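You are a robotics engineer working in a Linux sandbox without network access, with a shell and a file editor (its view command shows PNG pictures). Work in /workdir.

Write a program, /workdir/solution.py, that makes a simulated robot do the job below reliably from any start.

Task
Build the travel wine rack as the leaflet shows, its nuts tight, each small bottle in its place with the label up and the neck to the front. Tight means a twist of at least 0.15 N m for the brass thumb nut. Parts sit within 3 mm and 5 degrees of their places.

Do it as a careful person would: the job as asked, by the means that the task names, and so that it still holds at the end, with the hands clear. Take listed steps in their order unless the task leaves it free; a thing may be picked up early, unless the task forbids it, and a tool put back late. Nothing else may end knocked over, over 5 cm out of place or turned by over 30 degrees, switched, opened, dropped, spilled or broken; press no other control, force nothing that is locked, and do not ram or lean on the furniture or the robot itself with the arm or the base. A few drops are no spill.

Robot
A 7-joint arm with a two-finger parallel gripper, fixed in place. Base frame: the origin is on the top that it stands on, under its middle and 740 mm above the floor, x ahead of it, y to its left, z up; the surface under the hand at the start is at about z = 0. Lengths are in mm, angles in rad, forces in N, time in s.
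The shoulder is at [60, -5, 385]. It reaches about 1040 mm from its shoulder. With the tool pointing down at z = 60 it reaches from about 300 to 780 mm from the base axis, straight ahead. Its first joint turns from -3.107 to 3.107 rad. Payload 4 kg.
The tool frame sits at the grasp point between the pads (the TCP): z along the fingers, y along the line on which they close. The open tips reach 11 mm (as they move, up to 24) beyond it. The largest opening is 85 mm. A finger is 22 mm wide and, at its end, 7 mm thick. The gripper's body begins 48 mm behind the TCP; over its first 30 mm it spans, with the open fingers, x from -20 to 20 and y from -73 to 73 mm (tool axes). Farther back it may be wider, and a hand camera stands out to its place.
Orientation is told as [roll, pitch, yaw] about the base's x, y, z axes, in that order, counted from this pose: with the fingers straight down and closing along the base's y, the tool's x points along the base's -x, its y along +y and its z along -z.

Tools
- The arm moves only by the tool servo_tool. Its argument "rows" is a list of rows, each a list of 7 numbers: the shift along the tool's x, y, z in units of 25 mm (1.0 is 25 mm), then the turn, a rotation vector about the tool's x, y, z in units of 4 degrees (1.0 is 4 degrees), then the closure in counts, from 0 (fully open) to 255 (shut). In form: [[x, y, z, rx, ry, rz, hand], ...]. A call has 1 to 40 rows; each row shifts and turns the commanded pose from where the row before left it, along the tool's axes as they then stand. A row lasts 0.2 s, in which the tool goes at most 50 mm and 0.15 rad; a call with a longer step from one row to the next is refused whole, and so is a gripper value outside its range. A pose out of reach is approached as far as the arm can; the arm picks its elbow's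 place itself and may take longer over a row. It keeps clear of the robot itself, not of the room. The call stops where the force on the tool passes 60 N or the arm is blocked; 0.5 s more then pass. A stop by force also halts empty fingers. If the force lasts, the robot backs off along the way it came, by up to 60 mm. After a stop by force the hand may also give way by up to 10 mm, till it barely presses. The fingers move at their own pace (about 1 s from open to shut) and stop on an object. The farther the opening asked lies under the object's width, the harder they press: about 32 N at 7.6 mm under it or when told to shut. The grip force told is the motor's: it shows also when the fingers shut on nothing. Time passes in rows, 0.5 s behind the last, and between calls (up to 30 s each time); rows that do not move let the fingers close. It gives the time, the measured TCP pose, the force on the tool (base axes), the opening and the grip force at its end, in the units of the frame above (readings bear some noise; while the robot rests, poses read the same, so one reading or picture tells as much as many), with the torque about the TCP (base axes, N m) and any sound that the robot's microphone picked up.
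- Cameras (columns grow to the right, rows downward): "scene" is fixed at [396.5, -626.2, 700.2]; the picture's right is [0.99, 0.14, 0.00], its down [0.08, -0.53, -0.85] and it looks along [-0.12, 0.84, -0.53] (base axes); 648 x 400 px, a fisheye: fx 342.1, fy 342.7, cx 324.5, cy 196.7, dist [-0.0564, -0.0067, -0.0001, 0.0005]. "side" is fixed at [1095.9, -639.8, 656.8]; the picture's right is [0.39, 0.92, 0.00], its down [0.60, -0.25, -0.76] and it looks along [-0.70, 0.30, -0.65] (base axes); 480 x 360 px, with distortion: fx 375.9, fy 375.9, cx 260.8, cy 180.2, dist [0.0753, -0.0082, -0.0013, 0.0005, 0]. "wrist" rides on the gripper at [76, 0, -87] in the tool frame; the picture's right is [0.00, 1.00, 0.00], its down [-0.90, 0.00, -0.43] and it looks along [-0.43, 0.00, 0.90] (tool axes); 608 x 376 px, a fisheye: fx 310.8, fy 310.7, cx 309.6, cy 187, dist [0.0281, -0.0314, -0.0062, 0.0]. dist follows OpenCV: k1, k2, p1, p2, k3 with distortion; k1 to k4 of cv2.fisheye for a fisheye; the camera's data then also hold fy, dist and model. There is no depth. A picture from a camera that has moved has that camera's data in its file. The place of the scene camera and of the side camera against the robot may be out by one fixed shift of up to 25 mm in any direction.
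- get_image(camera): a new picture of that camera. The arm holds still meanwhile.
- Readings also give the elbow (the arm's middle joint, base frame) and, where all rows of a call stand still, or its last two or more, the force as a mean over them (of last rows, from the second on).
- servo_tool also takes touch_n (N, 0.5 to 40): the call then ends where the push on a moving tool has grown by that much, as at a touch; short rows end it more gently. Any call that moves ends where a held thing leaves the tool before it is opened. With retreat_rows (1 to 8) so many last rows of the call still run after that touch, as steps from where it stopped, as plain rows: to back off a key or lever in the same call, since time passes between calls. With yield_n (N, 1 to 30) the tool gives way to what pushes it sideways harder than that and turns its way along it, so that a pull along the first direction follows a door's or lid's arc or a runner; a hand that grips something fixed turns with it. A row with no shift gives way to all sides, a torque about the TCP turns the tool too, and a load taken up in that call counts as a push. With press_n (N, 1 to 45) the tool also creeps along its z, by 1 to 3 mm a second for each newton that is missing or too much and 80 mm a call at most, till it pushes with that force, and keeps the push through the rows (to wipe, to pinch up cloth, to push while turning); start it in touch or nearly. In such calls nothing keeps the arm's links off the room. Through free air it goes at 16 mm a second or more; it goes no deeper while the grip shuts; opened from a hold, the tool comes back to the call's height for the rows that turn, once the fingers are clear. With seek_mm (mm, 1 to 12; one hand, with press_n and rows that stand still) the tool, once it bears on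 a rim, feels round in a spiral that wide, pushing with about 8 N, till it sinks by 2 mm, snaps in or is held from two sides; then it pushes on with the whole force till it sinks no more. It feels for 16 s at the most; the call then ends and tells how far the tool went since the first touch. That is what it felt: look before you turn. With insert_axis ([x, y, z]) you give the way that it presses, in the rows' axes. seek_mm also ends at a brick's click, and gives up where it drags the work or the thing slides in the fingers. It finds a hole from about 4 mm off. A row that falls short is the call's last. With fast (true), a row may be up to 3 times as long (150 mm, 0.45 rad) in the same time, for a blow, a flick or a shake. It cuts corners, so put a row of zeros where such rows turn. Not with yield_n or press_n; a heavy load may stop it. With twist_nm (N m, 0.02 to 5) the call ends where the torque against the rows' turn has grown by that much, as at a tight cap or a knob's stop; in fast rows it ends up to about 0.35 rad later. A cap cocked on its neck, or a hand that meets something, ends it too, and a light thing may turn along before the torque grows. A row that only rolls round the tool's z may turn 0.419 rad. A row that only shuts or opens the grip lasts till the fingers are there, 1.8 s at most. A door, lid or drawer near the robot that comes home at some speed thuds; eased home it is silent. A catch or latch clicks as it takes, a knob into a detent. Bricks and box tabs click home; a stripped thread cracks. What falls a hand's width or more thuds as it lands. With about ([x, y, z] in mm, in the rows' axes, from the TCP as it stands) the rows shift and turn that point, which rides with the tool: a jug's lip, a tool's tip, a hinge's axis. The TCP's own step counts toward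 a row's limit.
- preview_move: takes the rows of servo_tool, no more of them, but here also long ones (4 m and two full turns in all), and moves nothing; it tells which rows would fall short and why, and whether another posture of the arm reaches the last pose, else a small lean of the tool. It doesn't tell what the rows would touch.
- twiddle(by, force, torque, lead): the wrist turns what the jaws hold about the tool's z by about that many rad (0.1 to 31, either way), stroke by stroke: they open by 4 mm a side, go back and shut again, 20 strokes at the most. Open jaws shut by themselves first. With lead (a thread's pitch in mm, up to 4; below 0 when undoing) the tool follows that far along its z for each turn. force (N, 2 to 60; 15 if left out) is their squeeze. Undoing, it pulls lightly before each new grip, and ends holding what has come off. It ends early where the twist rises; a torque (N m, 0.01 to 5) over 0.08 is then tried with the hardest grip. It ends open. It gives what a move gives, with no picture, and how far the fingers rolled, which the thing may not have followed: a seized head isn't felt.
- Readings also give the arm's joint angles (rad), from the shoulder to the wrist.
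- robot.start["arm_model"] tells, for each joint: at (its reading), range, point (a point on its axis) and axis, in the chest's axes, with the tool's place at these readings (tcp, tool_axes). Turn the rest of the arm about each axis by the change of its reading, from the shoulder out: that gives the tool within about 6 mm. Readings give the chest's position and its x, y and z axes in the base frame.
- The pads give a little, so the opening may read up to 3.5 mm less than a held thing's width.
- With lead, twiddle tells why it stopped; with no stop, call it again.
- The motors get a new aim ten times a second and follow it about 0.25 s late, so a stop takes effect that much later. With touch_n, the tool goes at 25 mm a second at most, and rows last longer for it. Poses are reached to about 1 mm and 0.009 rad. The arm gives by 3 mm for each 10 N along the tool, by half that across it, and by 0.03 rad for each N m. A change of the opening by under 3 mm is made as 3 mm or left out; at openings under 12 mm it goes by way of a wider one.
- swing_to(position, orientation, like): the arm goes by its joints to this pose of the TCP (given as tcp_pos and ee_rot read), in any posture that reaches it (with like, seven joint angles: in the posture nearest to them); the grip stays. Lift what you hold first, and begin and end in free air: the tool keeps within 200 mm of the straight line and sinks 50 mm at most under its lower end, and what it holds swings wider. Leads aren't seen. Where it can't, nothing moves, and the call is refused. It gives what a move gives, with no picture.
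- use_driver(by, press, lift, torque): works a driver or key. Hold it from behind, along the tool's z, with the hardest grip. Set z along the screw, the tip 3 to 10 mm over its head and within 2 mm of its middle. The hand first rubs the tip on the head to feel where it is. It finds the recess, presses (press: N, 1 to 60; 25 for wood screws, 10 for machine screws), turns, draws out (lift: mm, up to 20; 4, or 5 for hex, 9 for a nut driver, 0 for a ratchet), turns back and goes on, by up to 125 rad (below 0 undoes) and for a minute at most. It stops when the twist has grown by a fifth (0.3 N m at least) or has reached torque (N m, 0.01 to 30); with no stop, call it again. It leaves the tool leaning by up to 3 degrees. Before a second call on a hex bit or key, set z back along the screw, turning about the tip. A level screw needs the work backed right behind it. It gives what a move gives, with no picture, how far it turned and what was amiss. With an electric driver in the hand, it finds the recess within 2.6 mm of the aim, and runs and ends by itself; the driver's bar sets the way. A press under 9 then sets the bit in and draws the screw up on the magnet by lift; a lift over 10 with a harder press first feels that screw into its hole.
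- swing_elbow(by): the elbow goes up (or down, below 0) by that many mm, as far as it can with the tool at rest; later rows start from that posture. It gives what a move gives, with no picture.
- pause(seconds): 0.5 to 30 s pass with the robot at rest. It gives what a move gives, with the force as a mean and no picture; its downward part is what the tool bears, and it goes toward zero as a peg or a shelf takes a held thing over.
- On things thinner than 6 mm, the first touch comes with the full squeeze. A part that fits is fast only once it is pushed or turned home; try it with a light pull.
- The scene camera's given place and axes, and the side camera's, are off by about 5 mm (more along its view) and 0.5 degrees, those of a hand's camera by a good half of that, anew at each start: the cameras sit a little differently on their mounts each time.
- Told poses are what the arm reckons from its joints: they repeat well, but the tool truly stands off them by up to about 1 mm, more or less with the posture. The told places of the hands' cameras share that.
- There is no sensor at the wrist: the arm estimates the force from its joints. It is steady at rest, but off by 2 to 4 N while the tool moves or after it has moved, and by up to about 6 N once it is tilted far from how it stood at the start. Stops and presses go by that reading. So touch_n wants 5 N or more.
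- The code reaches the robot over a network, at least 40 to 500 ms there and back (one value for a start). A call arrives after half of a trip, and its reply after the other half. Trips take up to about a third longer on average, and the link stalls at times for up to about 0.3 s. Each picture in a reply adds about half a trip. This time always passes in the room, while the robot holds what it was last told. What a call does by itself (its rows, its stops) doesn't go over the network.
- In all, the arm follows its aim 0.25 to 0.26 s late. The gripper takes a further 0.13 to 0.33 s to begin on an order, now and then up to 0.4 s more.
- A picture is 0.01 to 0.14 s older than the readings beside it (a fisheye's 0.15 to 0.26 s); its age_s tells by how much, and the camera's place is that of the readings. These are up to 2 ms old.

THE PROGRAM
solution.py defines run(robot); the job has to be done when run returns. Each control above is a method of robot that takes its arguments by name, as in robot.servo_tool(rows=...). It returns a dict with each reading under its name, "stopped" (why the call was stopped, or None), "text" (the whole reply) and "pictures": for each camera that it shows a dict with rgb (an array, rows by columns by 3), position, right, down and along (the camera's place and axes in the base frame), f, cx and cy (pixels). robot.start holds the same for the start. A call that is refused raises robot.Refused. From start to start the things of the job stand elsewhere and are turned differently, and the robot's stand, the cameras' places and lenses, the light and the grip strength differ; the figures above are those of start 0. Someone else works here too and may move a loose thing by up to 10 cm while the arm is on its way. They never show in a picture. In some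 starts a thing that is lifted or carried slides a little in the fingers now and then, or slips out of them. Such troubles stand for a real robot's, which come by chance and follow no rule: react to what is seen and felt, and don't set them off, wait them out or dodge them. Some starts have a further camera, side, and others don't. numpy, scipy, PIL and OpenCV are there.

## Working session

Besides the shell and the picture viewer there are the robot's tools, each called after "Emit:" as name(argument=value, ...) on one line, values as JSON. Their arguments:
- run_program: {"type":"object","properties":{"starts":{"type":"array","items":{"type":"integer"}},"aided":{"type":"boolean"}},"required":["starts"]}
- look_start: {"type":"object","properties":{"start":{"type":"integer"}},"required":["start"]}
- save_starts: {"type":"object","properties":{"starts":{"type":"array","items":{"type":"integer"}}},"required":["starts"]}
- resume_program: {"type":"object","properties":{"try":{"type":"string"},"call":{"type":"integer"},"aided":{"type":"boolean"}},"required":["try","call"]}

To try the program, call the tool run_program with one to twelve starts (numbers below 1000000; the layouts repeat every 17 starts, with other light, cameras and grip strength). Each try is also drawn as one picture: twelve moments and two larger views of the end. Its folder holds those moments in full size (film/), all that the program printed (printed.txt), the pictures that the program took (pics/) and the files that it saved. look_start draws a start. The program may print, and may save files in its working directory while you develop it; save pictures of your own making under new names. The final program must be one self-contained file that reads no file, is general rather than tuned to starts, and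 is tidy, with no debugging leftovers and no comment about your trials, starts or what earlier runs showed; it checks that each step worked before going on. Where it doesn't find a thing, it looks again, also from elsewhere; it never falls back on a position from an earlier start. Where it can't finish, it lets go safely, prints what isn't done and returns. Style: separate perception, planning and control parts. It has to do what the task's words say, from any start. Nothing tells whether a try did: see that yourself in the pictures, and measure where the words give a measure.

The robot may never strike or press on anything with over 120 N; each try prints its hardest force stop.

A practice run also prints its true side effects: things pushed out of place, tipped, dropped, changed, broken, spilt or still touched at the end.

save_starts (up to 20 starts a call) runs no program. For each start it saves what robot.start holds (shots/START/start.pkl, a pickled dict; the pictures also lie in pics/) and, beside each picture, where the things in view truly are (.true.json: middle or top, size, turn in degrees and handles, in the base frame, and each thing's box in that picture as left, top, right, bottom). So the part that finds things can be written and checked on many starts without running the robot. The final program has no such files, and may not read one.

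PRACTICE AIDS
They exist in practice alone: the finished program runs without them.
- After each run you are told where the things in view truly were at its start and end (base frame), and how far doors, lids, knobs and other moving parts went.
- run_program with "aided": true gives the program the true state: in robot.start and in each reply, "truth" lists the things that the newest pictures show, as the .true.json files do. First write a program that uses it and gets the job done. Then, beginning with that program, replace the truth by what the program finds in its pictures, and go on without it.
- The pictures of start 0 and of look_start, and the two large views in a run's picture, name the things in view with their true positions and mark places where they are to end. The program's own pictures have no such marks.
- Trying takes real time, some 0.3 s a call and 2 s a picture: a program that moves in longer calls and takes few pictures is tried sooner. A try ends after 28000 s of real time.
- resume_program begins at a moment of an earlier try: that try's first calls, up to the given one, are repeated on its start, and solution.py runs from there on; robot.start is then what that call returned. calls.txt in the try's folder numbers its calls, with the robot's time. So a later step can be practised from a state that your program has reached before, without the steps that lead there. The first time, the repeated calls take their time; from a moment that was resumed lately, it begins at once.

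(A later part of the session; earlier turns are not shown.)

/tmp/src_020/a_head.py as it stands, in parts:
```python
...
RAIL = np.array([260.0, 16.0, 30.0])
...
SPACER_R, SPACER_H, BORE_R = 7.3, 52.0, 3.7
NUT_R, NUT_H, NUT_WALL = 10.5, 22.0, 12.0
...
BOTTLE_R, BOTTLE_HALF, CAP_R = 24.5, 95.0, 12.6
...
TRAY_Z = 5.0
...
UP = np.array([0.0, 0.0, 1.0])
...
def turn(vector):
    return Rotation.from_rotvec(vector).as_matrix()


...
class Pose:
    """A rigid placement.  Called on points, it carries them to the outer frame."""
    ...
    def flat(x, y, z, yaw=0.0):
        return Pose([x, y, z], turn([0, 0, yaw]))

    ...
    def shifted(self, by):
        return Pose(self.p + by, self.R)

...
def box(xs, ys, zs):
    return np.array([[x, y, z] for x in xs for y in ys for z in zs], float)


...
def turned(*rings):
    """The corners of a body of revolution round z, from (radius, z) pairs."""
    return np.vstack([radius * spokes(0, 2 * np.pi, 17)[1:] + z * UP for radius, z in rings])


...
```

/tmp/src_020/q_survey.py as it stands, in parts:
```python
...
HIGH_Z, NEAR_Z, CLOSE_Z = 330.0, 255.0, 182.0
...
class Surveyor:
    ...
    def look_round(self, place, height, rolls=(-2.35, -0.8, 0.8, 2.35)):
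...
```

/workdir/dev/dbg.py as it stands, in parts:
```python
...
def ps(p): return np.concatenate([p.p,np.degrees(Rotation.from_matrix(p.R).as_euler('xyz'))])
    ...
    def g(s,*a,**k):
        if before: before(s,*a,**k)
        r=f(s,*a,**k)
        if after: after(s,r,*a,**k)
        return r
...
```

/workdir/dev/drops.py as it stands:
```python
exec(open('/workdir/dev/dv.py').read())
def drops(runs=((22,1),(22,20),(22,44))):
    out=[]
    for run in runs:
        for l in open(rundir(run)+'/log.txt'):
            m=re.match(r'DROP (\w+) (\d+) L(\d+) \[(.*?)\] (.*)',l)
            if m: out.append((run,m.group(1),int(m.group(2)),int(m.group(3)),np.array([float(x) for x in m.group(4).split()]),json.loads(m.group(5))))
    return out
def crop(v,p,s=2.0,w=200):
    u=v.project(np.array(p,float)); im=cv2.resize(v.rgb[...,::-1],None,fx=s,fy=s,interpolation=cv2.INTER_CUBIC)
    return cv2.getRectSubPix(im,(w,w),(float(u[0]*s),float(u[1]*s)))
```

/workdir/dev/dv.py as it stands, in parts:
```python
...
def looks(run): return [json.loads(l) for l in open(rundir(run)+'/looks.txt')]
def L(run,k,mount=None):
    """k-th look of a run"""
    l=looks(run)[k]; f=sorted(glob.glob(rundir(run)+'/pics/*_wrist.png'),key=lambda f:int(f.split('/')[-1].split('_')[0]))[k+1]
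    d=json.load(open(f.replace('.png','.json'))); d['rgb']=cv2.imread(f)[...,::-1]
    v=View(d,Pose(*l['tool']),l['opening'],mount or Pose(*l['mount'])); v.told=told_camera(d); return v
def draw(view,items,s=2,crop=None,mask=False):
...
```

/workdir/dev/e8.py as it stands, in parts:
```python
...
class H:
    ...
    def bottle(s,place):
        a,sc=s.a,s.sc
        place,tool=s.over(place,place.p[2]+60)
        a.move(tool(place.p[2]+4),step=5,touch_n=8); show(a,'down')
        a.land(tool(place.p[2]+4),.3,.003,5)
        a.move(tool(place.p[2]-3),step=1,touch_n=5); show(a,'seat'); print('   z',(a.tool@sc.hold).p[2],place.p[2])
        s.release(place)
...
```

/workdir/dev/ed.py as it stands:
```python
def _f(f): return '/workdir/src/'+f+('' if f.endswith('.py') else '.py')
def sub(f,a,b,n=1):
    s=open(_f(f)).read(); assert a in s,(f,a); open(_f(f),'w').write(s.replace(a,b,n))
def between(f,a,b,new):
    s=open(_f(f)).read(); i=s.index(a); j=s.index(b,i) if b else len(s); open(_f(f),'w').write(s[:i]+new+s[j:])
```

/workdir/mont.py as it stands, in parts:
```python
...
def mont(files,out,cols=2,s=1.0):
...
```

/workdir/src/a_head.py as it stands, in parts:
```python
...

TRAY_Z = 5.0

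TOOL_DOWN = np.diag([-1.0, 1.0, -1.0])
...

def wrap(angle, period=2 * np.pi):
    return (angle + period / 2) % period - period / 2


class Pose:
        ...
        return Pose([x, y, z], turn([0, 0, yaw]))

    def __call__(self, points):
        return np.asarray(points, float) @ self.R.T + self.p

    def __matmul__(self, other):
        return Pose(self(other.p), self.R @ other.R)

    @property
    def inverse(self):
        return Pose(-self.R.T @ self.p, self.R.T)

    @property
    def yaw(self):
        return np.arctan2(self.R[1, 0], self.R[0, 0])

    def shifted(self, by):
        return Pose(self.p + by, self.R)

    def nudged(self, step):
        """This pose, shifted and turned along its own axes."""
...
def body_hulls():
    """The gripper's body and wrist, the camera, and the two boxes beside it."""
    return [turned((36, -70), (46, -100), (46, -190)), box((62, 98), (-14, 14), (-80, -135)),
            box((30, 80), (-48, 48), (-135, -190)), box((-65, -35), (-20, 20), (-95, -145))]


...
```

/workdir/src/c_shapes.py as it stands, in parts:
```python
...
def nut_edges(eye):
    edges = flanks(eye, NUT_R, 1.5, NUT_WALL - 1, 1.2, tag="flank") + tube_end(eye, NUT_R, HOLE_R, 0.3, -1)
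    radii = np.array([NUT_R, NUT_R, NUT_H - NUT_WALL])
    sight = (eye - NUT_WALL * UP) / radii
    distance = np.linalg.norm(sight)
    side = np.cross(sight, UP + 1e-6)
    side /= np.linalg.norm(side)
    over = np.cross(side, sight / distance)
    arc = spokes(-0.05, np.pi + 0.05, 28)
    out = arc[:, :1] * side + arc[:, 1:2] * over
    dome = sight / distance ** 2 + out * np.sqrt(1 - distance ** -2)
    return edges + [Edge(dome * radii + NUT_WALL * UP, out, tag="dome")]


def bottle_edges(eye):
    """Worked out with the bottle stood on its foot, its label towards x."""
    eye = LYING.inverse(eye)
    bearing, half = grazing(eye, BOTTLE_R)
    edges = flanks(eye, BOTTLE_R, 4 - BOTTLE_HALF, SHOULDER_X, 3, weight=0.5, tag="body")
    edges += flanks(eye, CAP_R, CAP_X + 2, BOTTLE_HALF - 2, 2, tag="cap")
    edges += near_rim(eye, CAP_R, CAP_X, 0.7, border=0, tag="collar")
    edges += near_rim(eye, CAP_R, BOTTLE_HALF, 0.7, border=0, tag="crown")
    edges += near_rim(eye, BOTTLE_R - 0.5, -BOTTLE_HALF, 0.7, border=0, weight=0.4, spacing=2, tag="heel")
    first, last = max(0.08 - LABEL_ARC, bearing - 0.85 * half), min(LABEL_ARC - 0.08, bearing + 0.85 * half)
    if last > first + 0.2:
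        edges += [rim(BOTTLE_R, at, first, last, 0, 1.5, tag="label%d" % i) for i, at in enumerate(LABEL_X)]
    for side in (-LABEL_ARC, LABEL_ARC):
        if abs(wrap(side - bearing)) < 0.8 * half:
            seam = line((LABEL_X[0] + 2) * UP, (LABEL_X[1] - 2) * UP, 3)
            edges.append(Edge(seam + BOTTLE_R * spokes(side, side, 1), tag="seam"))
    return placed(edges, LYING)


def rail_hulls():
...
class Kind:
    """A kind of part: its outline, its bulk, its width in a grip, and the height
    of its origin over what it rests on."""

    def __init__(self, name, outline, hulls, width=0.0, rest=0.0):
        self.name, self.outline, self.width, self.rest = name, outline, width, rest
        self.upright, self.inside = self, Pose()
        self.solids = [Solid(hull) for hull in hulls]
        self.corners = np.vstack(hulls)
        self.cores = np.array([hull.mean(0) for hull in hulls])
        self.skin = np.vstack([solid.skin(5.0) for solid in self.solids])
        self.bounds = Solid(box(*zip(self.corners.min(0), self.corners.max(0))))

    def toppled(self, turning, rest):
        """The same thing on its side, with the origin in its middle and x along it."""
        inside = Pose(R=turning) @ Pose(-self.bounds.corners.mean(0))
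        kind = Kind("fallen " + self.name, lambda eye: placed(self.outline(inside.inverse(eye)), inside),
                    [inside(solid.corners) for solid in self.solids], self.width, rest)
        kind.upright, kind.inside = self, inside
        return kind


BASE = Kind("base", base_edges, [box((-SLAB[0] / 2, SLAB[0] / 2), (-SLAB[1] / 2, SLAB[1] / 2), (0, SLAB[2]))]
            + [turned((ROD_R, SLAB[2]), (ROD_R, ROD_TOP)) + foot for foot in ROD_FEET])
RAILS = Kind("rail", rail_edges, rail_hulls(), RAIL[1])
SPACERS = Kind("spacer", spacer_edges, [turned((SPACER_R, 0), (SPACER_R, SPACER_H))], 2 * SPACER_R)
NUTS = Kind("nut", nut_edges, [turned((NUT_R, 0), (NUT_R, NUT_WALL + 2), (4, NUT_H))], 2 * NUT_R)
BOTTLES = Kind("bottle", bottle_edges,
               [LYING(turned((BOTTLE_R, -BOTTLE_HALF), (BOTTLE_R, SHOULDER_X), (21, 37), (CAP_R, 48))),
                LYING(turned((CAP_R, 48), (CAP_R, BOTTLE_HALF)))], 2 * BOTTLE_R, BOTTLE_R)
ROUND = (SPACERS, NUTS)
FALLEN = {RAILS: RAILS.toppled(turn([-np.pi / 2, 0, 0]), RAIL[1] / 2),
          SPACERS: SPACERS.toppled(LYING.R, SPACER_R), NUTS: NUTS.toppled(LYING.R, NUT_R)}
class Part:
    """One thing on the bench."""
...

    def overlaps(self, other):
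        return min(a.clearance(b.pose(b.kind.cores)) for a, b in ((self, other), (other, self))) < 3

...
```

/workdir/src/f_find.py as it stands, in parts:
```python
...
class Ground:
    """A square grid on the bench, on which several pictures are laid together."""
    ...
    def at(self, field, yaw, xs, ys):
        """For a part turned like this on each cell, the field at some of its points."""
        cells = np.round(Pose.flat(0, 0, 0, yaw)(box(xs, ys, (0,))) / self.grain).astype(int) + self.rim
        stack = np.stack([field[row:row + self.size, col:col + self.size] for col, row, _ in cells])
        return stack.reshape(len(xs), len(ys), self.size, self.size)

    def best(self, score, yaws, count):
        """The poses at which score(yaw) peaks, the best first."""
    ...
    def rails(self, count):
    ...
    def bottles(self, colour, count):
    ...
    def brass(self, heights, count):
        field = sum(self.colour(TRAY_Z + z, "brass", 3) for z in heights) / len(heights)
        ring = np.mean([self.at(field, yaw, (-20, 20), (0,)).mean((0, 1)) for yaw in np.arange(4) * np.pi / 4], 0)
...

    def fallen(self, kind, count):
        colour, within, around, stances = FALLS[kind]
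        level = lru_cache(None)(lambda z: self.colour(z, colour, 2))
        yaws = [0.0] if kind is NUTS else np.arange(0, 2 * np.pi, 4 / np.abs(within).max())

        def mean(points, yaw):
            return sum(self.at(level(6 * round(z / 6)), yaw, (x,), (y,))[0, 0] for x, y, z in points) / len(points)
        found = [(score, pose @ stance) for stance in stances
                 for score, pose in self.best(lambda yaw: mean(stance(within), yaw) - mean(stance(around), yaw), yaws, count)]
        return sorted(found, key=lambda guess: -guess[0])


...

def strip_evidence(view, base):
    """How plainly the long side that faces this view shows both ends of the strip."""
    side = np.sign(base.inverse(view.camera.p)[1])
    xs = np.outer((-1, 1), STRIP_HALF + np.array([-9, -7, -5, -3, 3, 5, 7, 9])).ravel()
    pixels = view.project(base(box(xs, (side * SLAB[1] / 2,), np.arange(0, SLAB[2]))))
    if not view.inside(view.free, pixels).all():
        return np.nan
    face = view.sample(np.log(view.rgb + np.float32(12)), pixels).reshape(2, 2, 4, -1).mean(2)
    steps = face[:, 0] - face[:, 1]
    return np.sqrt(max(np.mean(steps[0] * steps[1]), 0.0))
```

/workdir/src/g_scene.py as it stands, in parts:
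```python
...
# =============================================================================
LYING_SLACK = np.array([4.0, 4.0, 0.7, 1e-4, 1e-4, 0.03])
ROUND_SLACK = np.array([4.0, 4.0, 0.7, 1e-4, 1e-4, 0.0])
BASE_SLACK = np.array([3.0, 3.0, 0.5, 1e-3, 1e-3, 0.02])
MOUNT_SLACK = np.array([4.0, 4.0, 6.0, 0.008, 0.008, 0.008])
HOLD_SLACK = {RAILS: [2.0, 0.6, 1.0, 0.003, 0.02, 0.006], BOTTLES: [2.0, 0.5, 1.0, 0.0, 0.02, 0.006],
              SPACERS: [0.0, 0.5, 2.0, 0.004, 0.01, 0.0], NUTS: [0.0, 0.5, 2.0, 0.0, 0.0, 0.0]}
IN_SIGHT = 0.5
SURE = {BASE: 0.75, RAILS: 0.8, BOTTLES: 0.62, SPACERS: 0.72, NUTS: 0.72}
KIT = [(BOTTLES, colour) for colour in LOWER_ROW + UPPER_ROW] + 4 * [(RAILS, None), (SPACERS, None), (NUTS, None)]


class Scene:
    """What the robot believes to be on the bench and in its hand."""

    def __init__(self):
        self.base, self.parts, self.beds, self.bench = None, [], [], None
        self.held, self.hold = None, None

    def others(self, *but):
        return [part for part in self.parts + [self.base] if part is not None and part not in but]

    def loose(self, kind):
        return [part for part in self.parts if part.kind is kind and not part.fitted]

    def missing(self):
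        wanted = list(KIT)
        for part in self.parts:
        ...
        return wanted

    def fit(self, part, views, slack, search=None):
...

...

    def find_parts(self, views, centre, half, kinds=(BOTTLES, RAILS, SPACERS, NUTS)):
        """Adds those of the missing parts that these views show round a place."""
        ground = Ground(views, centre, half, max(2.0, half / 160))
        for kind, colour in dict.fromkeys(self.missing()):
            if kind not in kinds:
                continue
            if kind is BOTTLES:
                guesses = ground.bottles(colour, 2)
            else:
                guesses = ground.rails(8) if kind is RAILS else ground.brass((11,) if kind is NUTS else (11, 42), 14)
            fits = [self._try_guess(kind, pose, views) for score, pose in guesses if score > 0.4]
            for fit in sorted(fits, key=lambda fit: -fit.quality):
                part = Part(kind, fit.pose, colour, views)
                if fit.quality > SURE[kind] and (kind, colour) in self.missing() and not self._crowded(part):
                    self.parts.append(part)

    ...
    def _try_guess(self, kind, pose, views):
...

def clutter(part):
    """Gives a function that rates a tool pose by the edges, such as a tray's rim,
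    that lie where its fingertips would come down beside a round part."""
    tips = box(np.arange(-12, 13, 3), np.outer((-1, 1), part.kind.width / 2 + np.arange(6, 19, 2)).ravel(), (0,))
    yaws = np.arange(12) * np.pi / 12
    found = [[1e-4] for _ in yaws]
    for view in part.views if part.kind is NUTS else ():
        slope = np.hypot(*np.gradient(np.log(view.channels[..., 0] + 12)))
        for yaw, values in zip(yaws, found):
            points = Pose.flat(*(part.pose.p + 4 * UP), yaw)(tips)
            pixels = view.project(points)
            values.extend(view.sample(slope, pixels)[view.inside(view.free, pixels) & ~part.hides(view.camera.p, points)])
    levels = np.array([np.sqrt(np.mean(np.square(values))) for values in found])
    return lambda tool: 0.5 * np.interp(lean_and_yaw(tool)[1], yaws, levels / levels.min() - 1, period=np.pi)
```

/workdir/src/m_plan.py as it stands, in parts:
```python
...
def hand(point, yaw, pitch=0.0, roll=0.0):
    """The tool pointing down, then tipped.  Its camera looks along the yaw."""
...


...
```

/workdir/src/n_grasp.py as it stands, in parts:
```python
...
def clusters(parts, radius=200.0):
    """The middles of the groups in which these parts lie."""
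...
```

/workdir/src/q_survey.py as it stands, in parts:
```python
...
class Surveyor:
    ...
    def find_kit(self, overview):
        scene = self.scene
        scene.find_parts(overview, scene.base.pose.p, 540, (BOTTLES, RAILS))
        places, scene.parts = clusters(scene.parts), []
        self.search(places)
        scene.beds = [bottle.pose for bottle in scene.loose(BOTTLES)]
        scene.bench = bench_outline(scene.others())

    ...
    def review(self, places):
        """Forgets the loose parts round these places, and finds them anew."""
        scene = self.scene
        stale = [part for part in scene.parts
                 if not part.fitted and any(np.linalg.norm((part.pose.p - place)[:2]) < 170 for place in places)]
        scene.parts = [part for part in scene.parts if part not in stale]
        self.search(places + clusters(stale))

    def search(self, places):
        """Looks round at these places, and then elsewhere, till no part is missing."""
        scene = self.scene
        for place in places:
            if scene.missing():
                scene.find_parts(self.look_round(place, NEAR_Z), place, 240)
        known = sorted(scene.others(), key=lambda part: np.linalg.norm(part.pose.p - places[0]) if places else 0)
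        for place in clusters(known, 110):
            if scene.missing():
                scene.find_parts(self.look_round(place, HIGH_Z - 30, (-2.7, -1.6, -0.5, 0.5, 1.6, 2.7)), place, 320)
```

```bash
cd /workdir && export OMP_NUM_THREADS=1 && cat > dev/f2.py <<'E'
exec(open('/workdir/dev/drops.py').read())
D=drops()
lk=looks((20,127))
st=[i for i in range(155,len(lk)-3) if all(abs(lk[i+j]['tool'][0][2]-255)<3 and np.linalg.norm(np.array(lk[i+j]['tool'][0][:2])-[562,-301])<90 for j in range(4))]
print(st)
S=[((20,127),k,np.array([562,-301,5.])) for k in st[:4]]+[(D[i][0],D[i][3],D[i][4]) for i in (0,1,2,11,12,13,14,23,24,25,26)]
ims=[]
for run,n,c in S:
    views=[L(run,n+i) for i in range(4)]; t=time.time(); g=Ground(views,c,70,2.0); sc=Scene()
    for s,p in g.brass((11,),3):
        if s<.3: continue
        u=sc._try_guess(NUTS,p,views); F=[]
        for yaw in np.arange(8)*np.pi/4:
            f=sc.fit(Part(FALLEN[NUTS],Pose.flat(*p.p[:2],15.5,yaw)),views,[6,6,2,0,.1,.3],[5,5,0,0,0,.3]); F.append(f)
        F.sort(key=lambda f:-f.quality)
        print(run,n,'s%.2f'%s,'up q%.2f'%u.quality,ps(u.pose)[:3].round(0),'| '+' '.join('q%.2f %s'%(f.quality,ps(f.pose)[[2,4,5]].round(0)) for f in F[:3]),'%.1fs'%(time.time()-t))
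        if u.quality<.85 and len(ims)<24: ims+=[draw(v,[(FALLEN[NUTS].outline,F[0].pose)],5,160) for v in views]
mont(ims,'v/m.png',8)
E
python3 dev/f2.py
```

```text
[163, 196, 230, 263]
(20, 127) 163 s0.96 up q0.60 [ 559. -301.    5.] | q0.92 [ 16.   0. -84.] q0.91 [ 16.  -1. -84.] q0.91 [ 16.   0. -86.] 0.5s
(20, 127) 163 s0.51 up q0.45 [ 629. -275.    5.] | q0.58 [ 16.   1. -94.] q0.57 [ 16.   1. -95.] q0.54 [ 16.   1. -76.] 1.1s
(20, 127) 163 s0.48 up q0.53 [ 627. -320.    5.] | q0.54 [16. -0. -7.] q0.51 [ 15.   1. -15.] q0.51 [  15.   -0. -106.] 1.6s
(20, 127) 196 s0.96 up q0.57 [ 559. -301.    5.] | q0.96 [ 17.   0. -83.] q0.95 [ 17.   0. -83.] q0.61 [  16.    3. -173.] 0.5s
(20, 127) 196 s0.49 up q0.46 [ 625. -268.    5.] | q0.56 [ 15.   2. -94.] q0.54 [ 16.   1. 133.] q0.53 [ 16.   2. -73.] 1.0s
(20, 127) 196 s0.47 up q0.55 [ 627. -319.    5.] | q0.54 [ 16.  -1. 135.] q0.52 [ 16.  -2. -10.] q0.52 [ 16.  -0. -80.] 1.6s
(20, 127) 230 s0.96 up q0.58 [ 559. -301.    5.] | q0.96 [ 17.   1. -85.] q0.96 [ 17.  -0. -86.] q0.96 [ 17.   1. -84.] 0.5s
(20, 127) 230 s0.49 up q0.46 [ 626. -268.    5.] | q0.55 [ 16.   3. 138.] q0.53 [ 15.   1. -90.] q0.52 [ 16.   1. -95.] 1.0s
(20, 127) 230 s0.47 up q0.48 [ 629. -327.    5.] | q0.54 [  14.    0. -175.] q0.50 [15.  0. 83.] q0.49 [ 16.   1. 133.] 1.4s
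(20, 127) 263 s0.96 up q0.65 [ 559. -301.    5.] | q0.93 [ 17.   1. -84.] q0.93 [ 17.   1. -84.] q0.62 [  16.    1. -133.] 0.5s
(20, 127) 263 s0.51 up q0.50 [ 629. -269.    5.] | q0.56 [ 16.   0. -78.] q0.54 [16.  3. 91.] q0.53 [ 16.   1. -99.] 1.0s
(20, 127) 263 s0.48 up q0.49 [ 627. -327.    5.] | q0.54 [ 16.   1. 152.] q0.52 [  15.    0. -169.] q0.51 [ 15.   1. -12.] 1.5s
(22, 1) 29 s0.91 up q0.94 [ 198. -312.    5.] | q0.71 [15. -2. 52.] q0.70 [15. -2. 85.] q0.65 [ 14.   1. 170.] 0.5s
(22, 1) 29 s0.89 up q0.90 [ 193. -363.    5.] | q0.71 [ 15.   1. 150.] q0.69 [ 15.   1. 162.] q0.68 [16.  2. 75.] 1.0s
(22, 1) 29 s0.58 up q0.40 [ 147. -295.    5.] | q0.42 [15.  1. -5.] q0.42 [ 16.   0. -79.] q0.42 [  15.    0. -108.] 1.5s
(22, 1) 38 s0.90 up q0.93 [ 195. -310.    5.] | q0.71 [15. -0. 65.] q0.68 [ 15.   2. 158.] q0.67 [ 15.   1. -49.] 0.5s
(22, 1) 38 s0.87 up q0.97 [ 193. -363.    5.] | q0.75 [ 15.   0. -97.] q0.74 [  15.   -2. -114.] q0.73 [ 15.   1. -76.] 1.0s
(22, 1) 38 s0.79 up q0.45 [ 201. -258.    5.] | q0.56 [ 15.   0. 101.] q0.51 [ 15.   1. 156.] q0.49 [ 16.   0. -26.] 1.5s
(22, 1) 47 s0.79 up q0.55 [ 599. -317.    5.] | q0.67 [16.  2. 35.] q0.65 [  16.   -0. -171.] q0.64 [ 16.  -0. -99.] 0.5s
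(22, 1) 47 s0.47 up q0.51 [ 676. -320.    5.] | q0.57 [  15.    1. -117.] q0.56 [15.  1.  1.] q0.54 [ 15.  -1. 135.] 1.0s
(22, 1) 47 s0.36 up q0.45 [ 676. -282.    5.] | q0.58 [16.  0. -6.] q0.52 [ 15.   0. -50.] q0.51 [ 16.  -2. 140.] 1.4s
(22, 20) 29 s0.96 up q0.97 [ 250. -297.    5.] | q0.72 [16. -4. 77.] q0.68 [16. -2. 64.] q0.65 [  14.    3. -128.] 0.5s
(22, 20) 29 s0.95 up q0.94 [ 255. -346.    5.] | q0.71 [15.  1. 77.] q0.69 [15.  0. 70.] q0.68 [  14.    1. -100.] 1.0s
(22, 20) 29 s0.60 up q0.27 [ 198. -288.    5.] | q0.43 [ 17.   1. -84.] q0.40 [  16.   -1. -167.] q0.39 [15. -2.  4.] 1.5s
(22, 20) 38 s0.96 up q0.94 [ 251. -283.    5.] | q0.68 [15.  0. 69.] q0.67 [15.  2. 83.] q0.63 [ 14.   1. -92.] 0.5s
(22, 20) 38 s0.94 up q0.97 [ 255. -346.    5.] | q0.72 [  15.   -1. -116.] q0.71 [ 15.  -1. -89.] q0.70 [ 15.  -0. -25.] 1.0s
(22, 20) 38 s0.70 up q0.41 [ 247. -245.    5.] | q0.46 [15.  0. 63.] q0.42 [ 16.   0. -34.] q0.41 [  14.    1. -158.] 1.5s
(22, 20) 47 s0.93 up q0.98 [ 671. -297.    5.] | q0.67 [ 14.   1. 101.] q0.66 [ 15.   0. -61.] q0.64 [14. -0. 95.] 0.5s
(22, 20) 47 s0.90 up q1.00 [ 670. -346.    5.] | q0.70 [ 15.  -3. -64.] q0.70 [ 15.   2. -33.] q0.66 [15.  1.  8.] 1.0s
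(22, 20) 47 s0.69 up q0.45 [ 670. -243.    5.] | q0.42 [ 16.  -1. 102.] q0.41 [15.  0. 27.] q0.41 [15.  1. 28.] 1.5s
(22, 20) 56 s0.95 up q0.99 [ 671. -297.    5.] | q0.71 [16.  0. 72.] q0.69 [ 16.  -2. 107.] q0.68 [16. -2. 95.] 0.6s
(22, 20) 56 s0.92 up q0.98 [ 669. -346.    5.] | q0.69 [ 14.   0. -64.] q0.68 [  14.    1. -101.] q0.67 [14.  1. 93.] 1.1s
(22, 20) 56 s0.48 up q0.54 [ 728. -314.    5.] | q0.54 [ 15.  -3. -12.] q0.51 [  16.    0. -104.] q0.50 [  16.    3. -155.] 1.6s
(22, 44) 29 s0.94 up q0.89 [ 103. -292.    5.] | q0.71 [17. -2. 58.] q0.68 [16. -0. 74.] q0.64 [ 16.  -3. 144.] 0.5s
(22, 44) 29 s0.92 up q0.93 [ 106. -344.    5.] | q0.68 [15.  2. -3.] q0.67 [ 15.   1. 156.] q0.67 [15. -1. 98.] 1.0s
(22, 44) 29 s0.56 up q0.41 [  52. -286.    5.] | q0.47 [16. -1. 95.] q0.47 [  16.   -1. -179.] q0.44 [16. -1. 95.] 1.5s
(22, 44) 38 s0.93 up q0.89 [ 106. -286.    5.] | q0.65 [17. -1. 74.] q0.65 [ 16.   1. 145.] q0.64 [ 17.   0. -28.] 0.5s
(22, 44) 38 s0.91 up q0.93 [ 106. -344.    5.] | q0.76 [ 16.  -1. -40.] q0.76 [ 16.   1. -84.] q0.72 [  16.   -1. -131.] 1.0s
(22, 44) 38 s0.67 up q0.48 [  99. -238.    5.] | q0.47 [ 15.  -0. -25.] q0.43 [15. -0.  7.] q0.43 [ 15.   1. 175.] 1.5s
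(22, 44) 47 s0.89 up q0.97 [ 520. -301.    5.] | q0.71 [14.  0. 14.] q0.69 [ 14.   2. -81.] q0.66 [ 14.  -0. -49.] 0.5s
(22, 44) 47 s0.86 up q0.99 [ 519. -352.    5.] | q0.69 [ 16.  -2. -70.] q0.68 [ 16.  -2. -86.] q0.66 [  15.    1. -131.] 1.0s
(22, 44) 47 s0.67 up q0.50 [ 517. -248.    5.] | q0.51 [ 15.   0. -81.] q0.51 [15.  1. 79.] q0.49 [ 15.   0. -38.] 1.5s
(22, 44) 56 s0.91 up q0.99 [ 520. -302.    5.] | q0.72 [17. -2. 91.] q0.68 [ 13.   3. -54.] q0.67 [ 17.  -0. 121.] 0.5s
(22, 44) 56 s0.90 up q0.98 [ 518. -345.    5.] | q0.68 [ 14.   0. -88.] q0.66 [ 16.   0. 107.] q0.64 [ 15.   2. -61.] 1.1s
(22, 44) 56 s0.50 up q0.47 [ 574. -323.    5.] | q0.55 [ 16.  -0. 139.] q0.54 [ 16.  -1. -31.] q0.53 [ 15.   1. -92.] 1.6s
```

View /workdir/v/m.png

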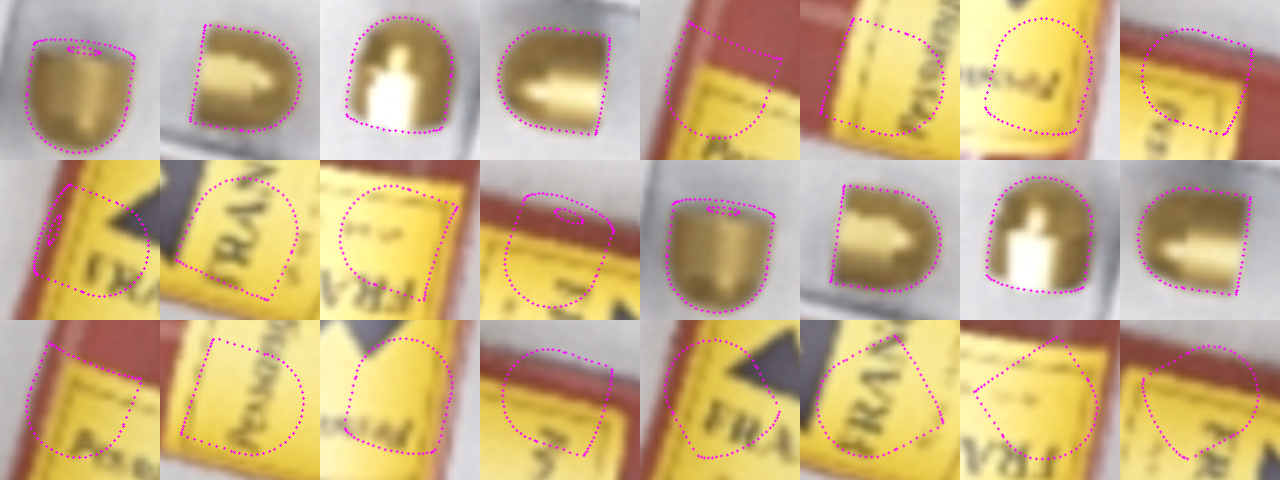

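```bash
cd /workdir && cp -r src /tmp/src_A && cat > /tmp/p1.py <<'E'
exec(open('/workdir/dev/ed.py').read())
# ---- knowledge
sub('a_head','TRAY_Z = 5.0\n','TRAY_Z, RIM_Z = 5.0, 12.0\n')
sub('a_head','turned((36, -70), (46, -100), (46, -190))','turned((36, -70), (46, -100), (46, -280))')
sub('a_head','''def wrap(angle''','''def unit(vector):
    return vector / np.linalg.norm(vector)


def wrap(angle''')
# ---- shapes
sub('c_shapes','''    side = np.cross(sight, UP + 1e-6)
    side /= np.linalg.norm(side)
''','''    side = unit(np.cross(sight, UP + 1e-6))
''')
sub('c_shapes','''    """A kind of part: its outline, its bulk, its width in a grip, and the height
    of its origin over what it rests on."""

    def __init__(self, name, outline, hulls, width=0.0, rest=0.0):
        self.name, self.outline, self.width, self.rest = name, outline, width, rest
''','''    """A kind of part: its outline, its bulk, the height of its origin over what it
    rests on, and the angle by which it turns as its ends shift by a millimetre."""

    def __init__(self, name, outline, hulls, rest=0.0, round_=False):
        self.name, self.outline, self.rest = name, outline, rest
''')
sub('c_shapes','''        self.cores = np''','''        self.swing = 0.0 if round_ else 1 / self.corners[:, 0].max()
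        self.cores = np''')
sub('c_shapes','for solid in self.solids], self.width, rest)','for solid in self.solids], rest)')
sub('c_shapes','rail_hulls(), RAIL[1])','rail_hulls())')
sub('c_shapes','(SPACER_R, SPACER_H))], 2 * SPACER_R)','(SPACER_R, SPACER_H))], round_=True)')
sub('c_shapes','(4, NUT_H))], 2 * NUT_R)','(4, NUT_H))], round_=True)')
sub('c_shapes','2 * BOTTLE_R, BOTTLE_R)','BOTTLE_R)')
sub('c_shapes','''    def overlaps(self, other):''','''    @property
    def fallen(self):
        return self.kind is not self.kind.upright

    def overlaps(self, other):''')
# ---- finding
between('f_find','    def fallen(self, kind, count):','def strip_evidence','''    def standing(self, kind, colour):
        """Poses at which a part of this kind may rest the right way up."""
        if kind is BOTTLES:
            guesses = self.bottles(colour, 2)
        elif kind is RAILS:
            guesses = [(score, pose @ Pose([0, aside, 0])) for score, pose in self.rails(8) for aside in (0, -12, 12)]
        else:
            guesses = self.brass((11,) if kind is NUTS else (11, 42), 14)
        return [pose.shifted((TRAY_Z - 1.5 + kind.rest) * UP) for score, pose in guesses if score > 0.35]

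    def fallen(self, kind):
        """Poses at which a part of this kind may lie on its side, or lean on something."""
        if kind is NUTS:
            return [pose @ Pose.flat(0, 0, 0, yaw) @ tilted(degrees, 17) for score, pose in self.brass((11,), 6) if score > 0.6
                    for yaw in np.arange(8) * np.pi / 4 for degrees in (-30, 0, 30, 60)]
        colour, within, around, stances = FALLS[kind]
        level = lru_cache(None)(lambda z: self.colour(z, colour, 2))
        yaws = np.arange(0, 2 * np.pi, 4 / np.abs(within).max())

        def mean(points, yaw):
            return sum(self.at(level(6 * round(z / 6)), yaw, (x,), (y,))[0, 0] for x, y, z in points) / len(points)
        return [pose @ stance for stance in stances
                for _, pose in self.best(lambda yaw: mean(stance(within), yaw) - mean(stance(around), yaw), yaws, 6)]


def tilted(degrees, z, about=1):
    return Pose(z * UP, turn(-np.radians(degrees) * np.eye(3)[about]))


def levelled(pose):
    """This pose, rolled about its x axis till its y axis is level."""
    along = pose.R[:, 0]
    side = unit(np.cross(UP, along))
    return Pose(pose.p, np.column_stack([along, side, np.cross(along, side)]))


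# For long parts that have fallen: their colour, points in them, points round them, and how they may lie.
FALLS = {SPACERS: ("brass", box(np.linspace(-21, 21, 5), (-3, 3), (0,)),
                   np.vstack([box((-18, 0, 18), (-14, 14), (0,)), box((-34, 34), (-3, 3), (0,))]),
                   [tilted(0, 10), tilted(15, 17), tilted(35, 26), tilted(60, 34)]),
         RAILS: ("walnut", np.vstack([box((-120, -102, -34, 34, 102, 120), (-9, 9), (6,)), box((-68, 0, 68), (-9,), (6,))]),
                 np.vstack([box((-110, -34, 34, 110), (-26,), (0,)), box((-68, 0, 68), (9, 13), (6,)),
                            box((-140, 140), (0,), (0,))]),
                 [tilted(0, 13, 0), tilted(-25, 22, 0), tilted(-50, 24, 0)])}


''')
# ---- scene
between('g_scene','LYING_SLACK','BASE_SLACK','')
between('g_scene','HOLD_SLACK =','KIT =','''HOLD_SLACK = {RAILS: [2.0, 0.6, 1.0, 0.003, 0.02, 0.006], BOTTLES: [2.0, 0.5, 1.0, 0.0, 0.02, 0.006],
              SPACERS: [0.0, 0.5, 2.0, 0.004, 0.01, 0.0], NUTS: [0.0, 0.5, 2.0, 0.0, 0.0, 0.0],
              FALLEN[RAILS]: [2.0, 1.0, 1.0, 0.1, 0.02, 0.02], FALLEN[SPACERS]: [2.0, 1.0, 1.0, 0.0, 0.05, 0.05],
              FALLEN[NUTS]: [1.0, 1.0, 1.0, 0.0, 0.05, 0.1]}
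FALL_SEARCH = {RAILS: [8, 5, 4, 0.15, 0, 0.03], SPACERS: [5, 4, 5, 0, 0.2, 0.12], NUTS: [5, 5, 3, 0, 0.2, 0.3]}
IN_SIGHT = 0.5
SURE = {BASE: 0.75, RAILS: 0.8, BOTTLES: 0.62, SPACERS: 0.72, NUTS: 0.72,
        FALLEN[RAILS]: 0.66, FALLEN[SPACERS]: 0.66, FALLEN[NUTS]: 0.74}
FALL_DOUBT = 0.06
''')
sub('g_scene','''    """What the robot believes to be on the bench and in its hand."""

    def __init__(self):
        self.base, self.parts, self.beds, self.bench = None, [], [], None
        self.held, self.hold = None, None
''','''    """What the robot believes to be on the bench and in its hand.  The beds are where
    bottles lay at first, the lanes where rails did, the snags where a grasp failed."""

    def __init__(self):
        self.base, self.parts, self.bench = None, [], None
        self.beds, self.lanes, self.snags = [], [], []
        self.held, self.hold = None, None
''')
between('g_scene','    def find_parts(','def clutter','''    def find_parts(self, views, centre, half, kinds):
        """Adds those of the missing parts of these kinds that the views show round a place."""
        ground = Ground(views, centre, half, max(2.0, half / 160))
        for kind, colour in dict.fromkeys(self.missing()):
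            guesses = [Part(kind, pose, colour, views) for pose in ground.standing(kind, colour)] if kind in kinds else []
            if FALLEN.get(kind) in kinds:
                guesses += [Part(FALLEN[kind], pose, colour, views) for pose in ground.fallen(kind)]
            rated = [(self._try_guess(part), part) for part in guesses if not self._crowded(part)]
            for quality, part in sorted(rated, key=lambda pair: -pair[0]):
                if quality > SURE[part.kind] and (kind, colour) in self.missing() and not self._crowded(part):
                    self.parts.append(part)

    def _crowded(self, part):
        return any(part.overlaps(other) for other in self.others(self.held))

    def _try_guess(self, part):
        """Fits a part that may be there to its views, and tells how well that went."""
        kind = part.kind
        if part.fallen:
            search = np.array(FALL_SEARCH[kind.upright])
            fit = self.fit(part, part.views, 1.5 * search + [0, 0, 0, 0, 0.02, 0.05], search)
            part.pose = levelled(fit.pose) if kind.upright in ROUND else fit.pose
            return (fit.quality - FALL_DOUBT) * (fit.views > 1 and part.pose(kind.corners)[:, 2].min() > -3)
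        search = [6, 6, 0, 0, 0, 0] if kind in ROUND else [10, 6, 0, 0, 0, 0.08 if kind is BOTTLES else 0.04]
        fit = self.fit(part, part.views, [6, 6, 3, 1e-4, 1e-4, 0 if kind in ROUND else 0.06], search)
        part.pose = fit.pose
        part.pose.p[2] = kind.rest + (TRAY_Z if fit.pose.p[2] - kind.rest > TRAY_Z / 2 else 0.0)
        return fit.quality * (fit.views > 1 or kind not in ROUND)


''')
sub('g_scene','part.kind.width / 2 + np.arange','NUT_R + np.arange')
sub('g_scene','beside a round part','beside a nut')
sub('g_scene','KIT = [','STANDING = (BOTTLES, RAILS, SPACERS, NUTS)\nKIT = [')
# ---- survey
sub('q_survey','''        self.search(places)
        scene.beds = [bottle.pose for bottle in scene.loose(BOTTLES)]
''','''        self.search(places, STANDING)
        scene.beds, scene.lanes = ([part.pose for part in scene.loose(kind)] for kind in (BOTTLES, RAILS))
''')
sub('q_survey','self.search(places + clusters(stale))','self.search(places + clusters(stale), (*STANDING, *FALLEN.values()))')
sub('q_survey','def search(self, places):','def search(self, places, kinds):')
sub('q_survey','place, 240)','place, 240, kinds)')
sub('q_survey','''                scene.find_parts(self.look_round(place, HIGH_Z - 30, (-2.7, -1.6, -0.5, 0.5, 1.6, 2.7)), place, 320)''','''                views = self.look_round(place, HIGH_Z - 30, (-2.7, -1.6, -0.5, 0.5, 1.6, 2.7))
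                scene.find_parts(views, place, 320, kinds)''')
E
python3 /tmp/p1.py && cat > dev/f3.py <<'E'
exec(open('/workdir/dev/drops.py').read())
D=drops(); ALLK=(*STANDING,*FALLEN.values())
S=[(d[0],d[3],d[4]) for d in D]+[((20,146),68,np.array([98,-242,5.])),((20,127),163,np.array([562,-301,5.]))]
S+=[(r,k,np.array(c+[5.])) for r,k,c in [((20,131),27,[101.9,-461.7]),((20,134),27,[124,-462]),((20,132),35,[107,-407]),((16,102),83,[681,-409]),((20,130),76,[0,-409])]]
for i in [int(a) for a in sys.argv[1:]] or range(len(S)):
    run,n,c=S[i]; views=[L(run,n+j) for j in range(4)]; sc=Scene(); t=time.time(); Q={}
    tg=sc._try_guess
    def f(p): Q[p]=tg(p); return Q[p]
    sc._try_guess=f
    sc.find_parts(views,c,240,ALLK)
    near=[p for p in sc.parts if p.kind is not BOTTLES]
    rej=max([(q,p.kind.name) for p,q in Q.items() if p not in sc.parts and p.kind is not BOTTLES and not sc._crowded(p)])
    print(i,D[i][1] if i<len(D) else run,'%.0fs'%(time.time()-t),' '.join('%s%.0f'%(p.kind.name[0],100*Q[p]) for p in near if not p.fallen),'|',' '.join('%s q%.2f %s'%(p.kind.name[7:],Q[p],ps(p.pose).round(0).astype(int)) for p in near if p.fallen),'| rej %.2f %s'%rej,flush=True)
E
export OMP_NUM_THREADS=1; (python3 dev/f3.py $(seq 0 2 40) > /tmp/a.txt 2>&1 & python3 dev/f3.py $(seq 1 2 40) > /tmp/b.txt 2>&1; wait); sort -n /tmp/a.txt /tmp/b.txt | tr -s ' '
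```

```text
0 nut 14s r93 s94 s94 n94 n90 | | rej 0.54 spacer
1 nut 14s r93 r91 s94 s93 n97 n93 | | rej 0.58 fallen spacer
2 nut 12s r94 s95 s92 | nut q0.78 [ 602 -315 16 0 49 38] | rej 0.54 spacer
3 spacer 12s r92 s91 n99 n99 | spacer q0.73 [ 244 -209 18 0 -19 154] | rej 0.51 rail
4 spacer 15s r94 r93 s94 n100 n99 | spacer q0.74 [ 245 -209 17 0 18 -25] | rej 0.56 rail
5 spacer 17s r94 s96 n100 | spacer q0.77 [ 576 -191 18 0 -14 9] nut q0.78 [ 493 5 20 0 -49 -148] nut q0.77 [ 599 -318 17 0 -19 -139] | rej 0.65 nut
6 spacer 13s r93 r93 n94 | spacer q0.81 [ 577 -191 19 0 -17 9] spacer q0.79 [ 580 -249 21 0 17 166] nut q0.78 [ 599 -317 21 0 -65 -157] | rej 0.66 spacer
7 rail 14s r97 r91 s95 n96 | spacer q0.70 [ 245 -209 16 0 -24 156] nut q0.89 [ 195 -311 15 0 -78 -131] | rej 0.54 fallen spacer
8 rail 19s r99 r91 s95 n92 n91 | spacer q0.74 [ 244 -210 18 0 -23 155] | rej 0.65 fallen nut
9 rail 12s r95 n94 | spacer q0.82 [ 579 -248 17 0 23 166] nut q0.84 [ 602 -315 16 0 51 37] | rej 0.53 fallen spacer
10 rail 13s r97 r93 n92 | spacer q0.80 [ 579 -248 17 0 -23 -14] spacer q0.76 [ 577 -191 18 0 -21 9] nut q0.83 [ 602 -315 17 0 38 29] | rej 0.53 rail
11 nut 15s r95 r95 s98 s95 n97 n94 | | rej 0.49 rail
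12 nut 14s r96 r95 s94 s91 n97 n94 | | rej 0.59 rail
13 nut 14s r99 r98 s96 s93 n100 n98 | | rej 0.57 rail
14 nut 16s r98 r96 s97 s94 n99 n98 | | rej 0.57 fallen nut
15 spacer 16s r96 r95 s97 s96 n100 n92 | | rej 0.62 rail
16 spacer 13s r94 s95 n100 n98 | spacer q0.83 [ 217 -182 18 0 9 -38] | rej 0.56 rail
17 spacer 13s r99 r98 s98 s97 n100 n100 | | rej 0.60 rail
18 spacer 16s r97 s99 s98 n100 n99 | | rej 0.64 fallen nut
19 rail 15s r98 r95 s97 n100 n97 | spacer q0.91 [ 216 -183 20 0 13 -35] | rej 0.55 fallen spacer
20 rail 15s r98 r96 s92 n100 n96 | | rej 0.54 rail
21 rail 16s r99 s97 s96 n100 n91 | rail q0.80 [ 778 -380 14 -1 0 -1] | rej 0.57 rail
22 rail 15s r99 s96 n100 n91 | rail q0.88 [ 778 -379 13 0 0 -1] | rej 0.54 rail
23 nut 16s r97 r95 s99 s99 n93 n89 | | rej 0.57 rail
24 nut 16s r96 r95 s97 s94 n93 n89 | | rej 0.59 fallen spacer
25 nut 14s r99 r96 s96 s94 n99 n97 | | rej 0.59 rail
26 nut 17s r97 r96 s98 s94 n99 n98 | | rej 0.57 rail
27 spacer 14s r95 s88 n100 n94 | spacer q0.69 [ 105 -222 15 0 1 -59] | rej 0.54 rail
28 spacer 17s r96 r94 n96 n88 | spacer q0.85 [ 105 -223 15 0 -2 122] spacer q0.79 [ 180 -261 11 0 -3 70] | rej 0.60 rail
29 spacer 14s r99 r98 s94 n100 n99 | spacer q0.92 [ 591 -193 9 0 -1 -93] spacer q0.90 [ 535 -279 14 0 0 -57] | rej 0.59 rail
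30 spacer 17s r98 s99 n100 n100 | spacer q0.91 [ 535 -279 13 0 0 -57] | rej 0.66 fallen nut
31 rail 15s r98 r92 n97 n96 | spacer q0.83 [ 105 -223 14 0 -1 -58] spacer q0.81 [ 180 -263 9 0 2 -110] spacer q0.70 [ 240 -239 5 0 1 -45] spacer q0.69 [ 103 -237 28 0 -52 176] | rej 0.64 fallen nut
32 rail 15s n99 n97 | rail q0.88 [ 3 -432 14 0 0 -174] spacer q0.85 [ 104 -224 15 0 -2 -60] spacer q0.82 [ 182 -262 8 0 2 68] | rej 0.61 fallen nut
33 rail 18s r94 n97 n87 | rail q0.87 [ 622 -432 14 1 0 0] spacer q0.74 [ 534 -279 14 0 0 -57] | rej 0.61 fallen nut
34 (20, 146) 17s r95 s94 n98 n96 | spacer q0.92 [ 97 -228 37 0 -57 98] | rej 0.67 fallen nut
35 (20, 127) 13s | nut q0.87 [ 559 -301 17 0 -1 -84] | rej 0.67 fallen nut
36 (20, 131) 13s r93 r92 s96 n100 n99 | | rej 0.58 fallen spacer
37 (20, 134) 12s r94 r92 s96 n96 n96 | | rej 0.49 fallen spacer
38 (20, 132) 16s r96 s96 s96 n100 n99 | | rej 0.77 rail
39 (16, 102) 13s r91 r91 n96 n95 | | rej 0.62 spacer
40 (20, 130) 15s r91 s97 s96 n94 n94 | | rej 0.50 nut
```

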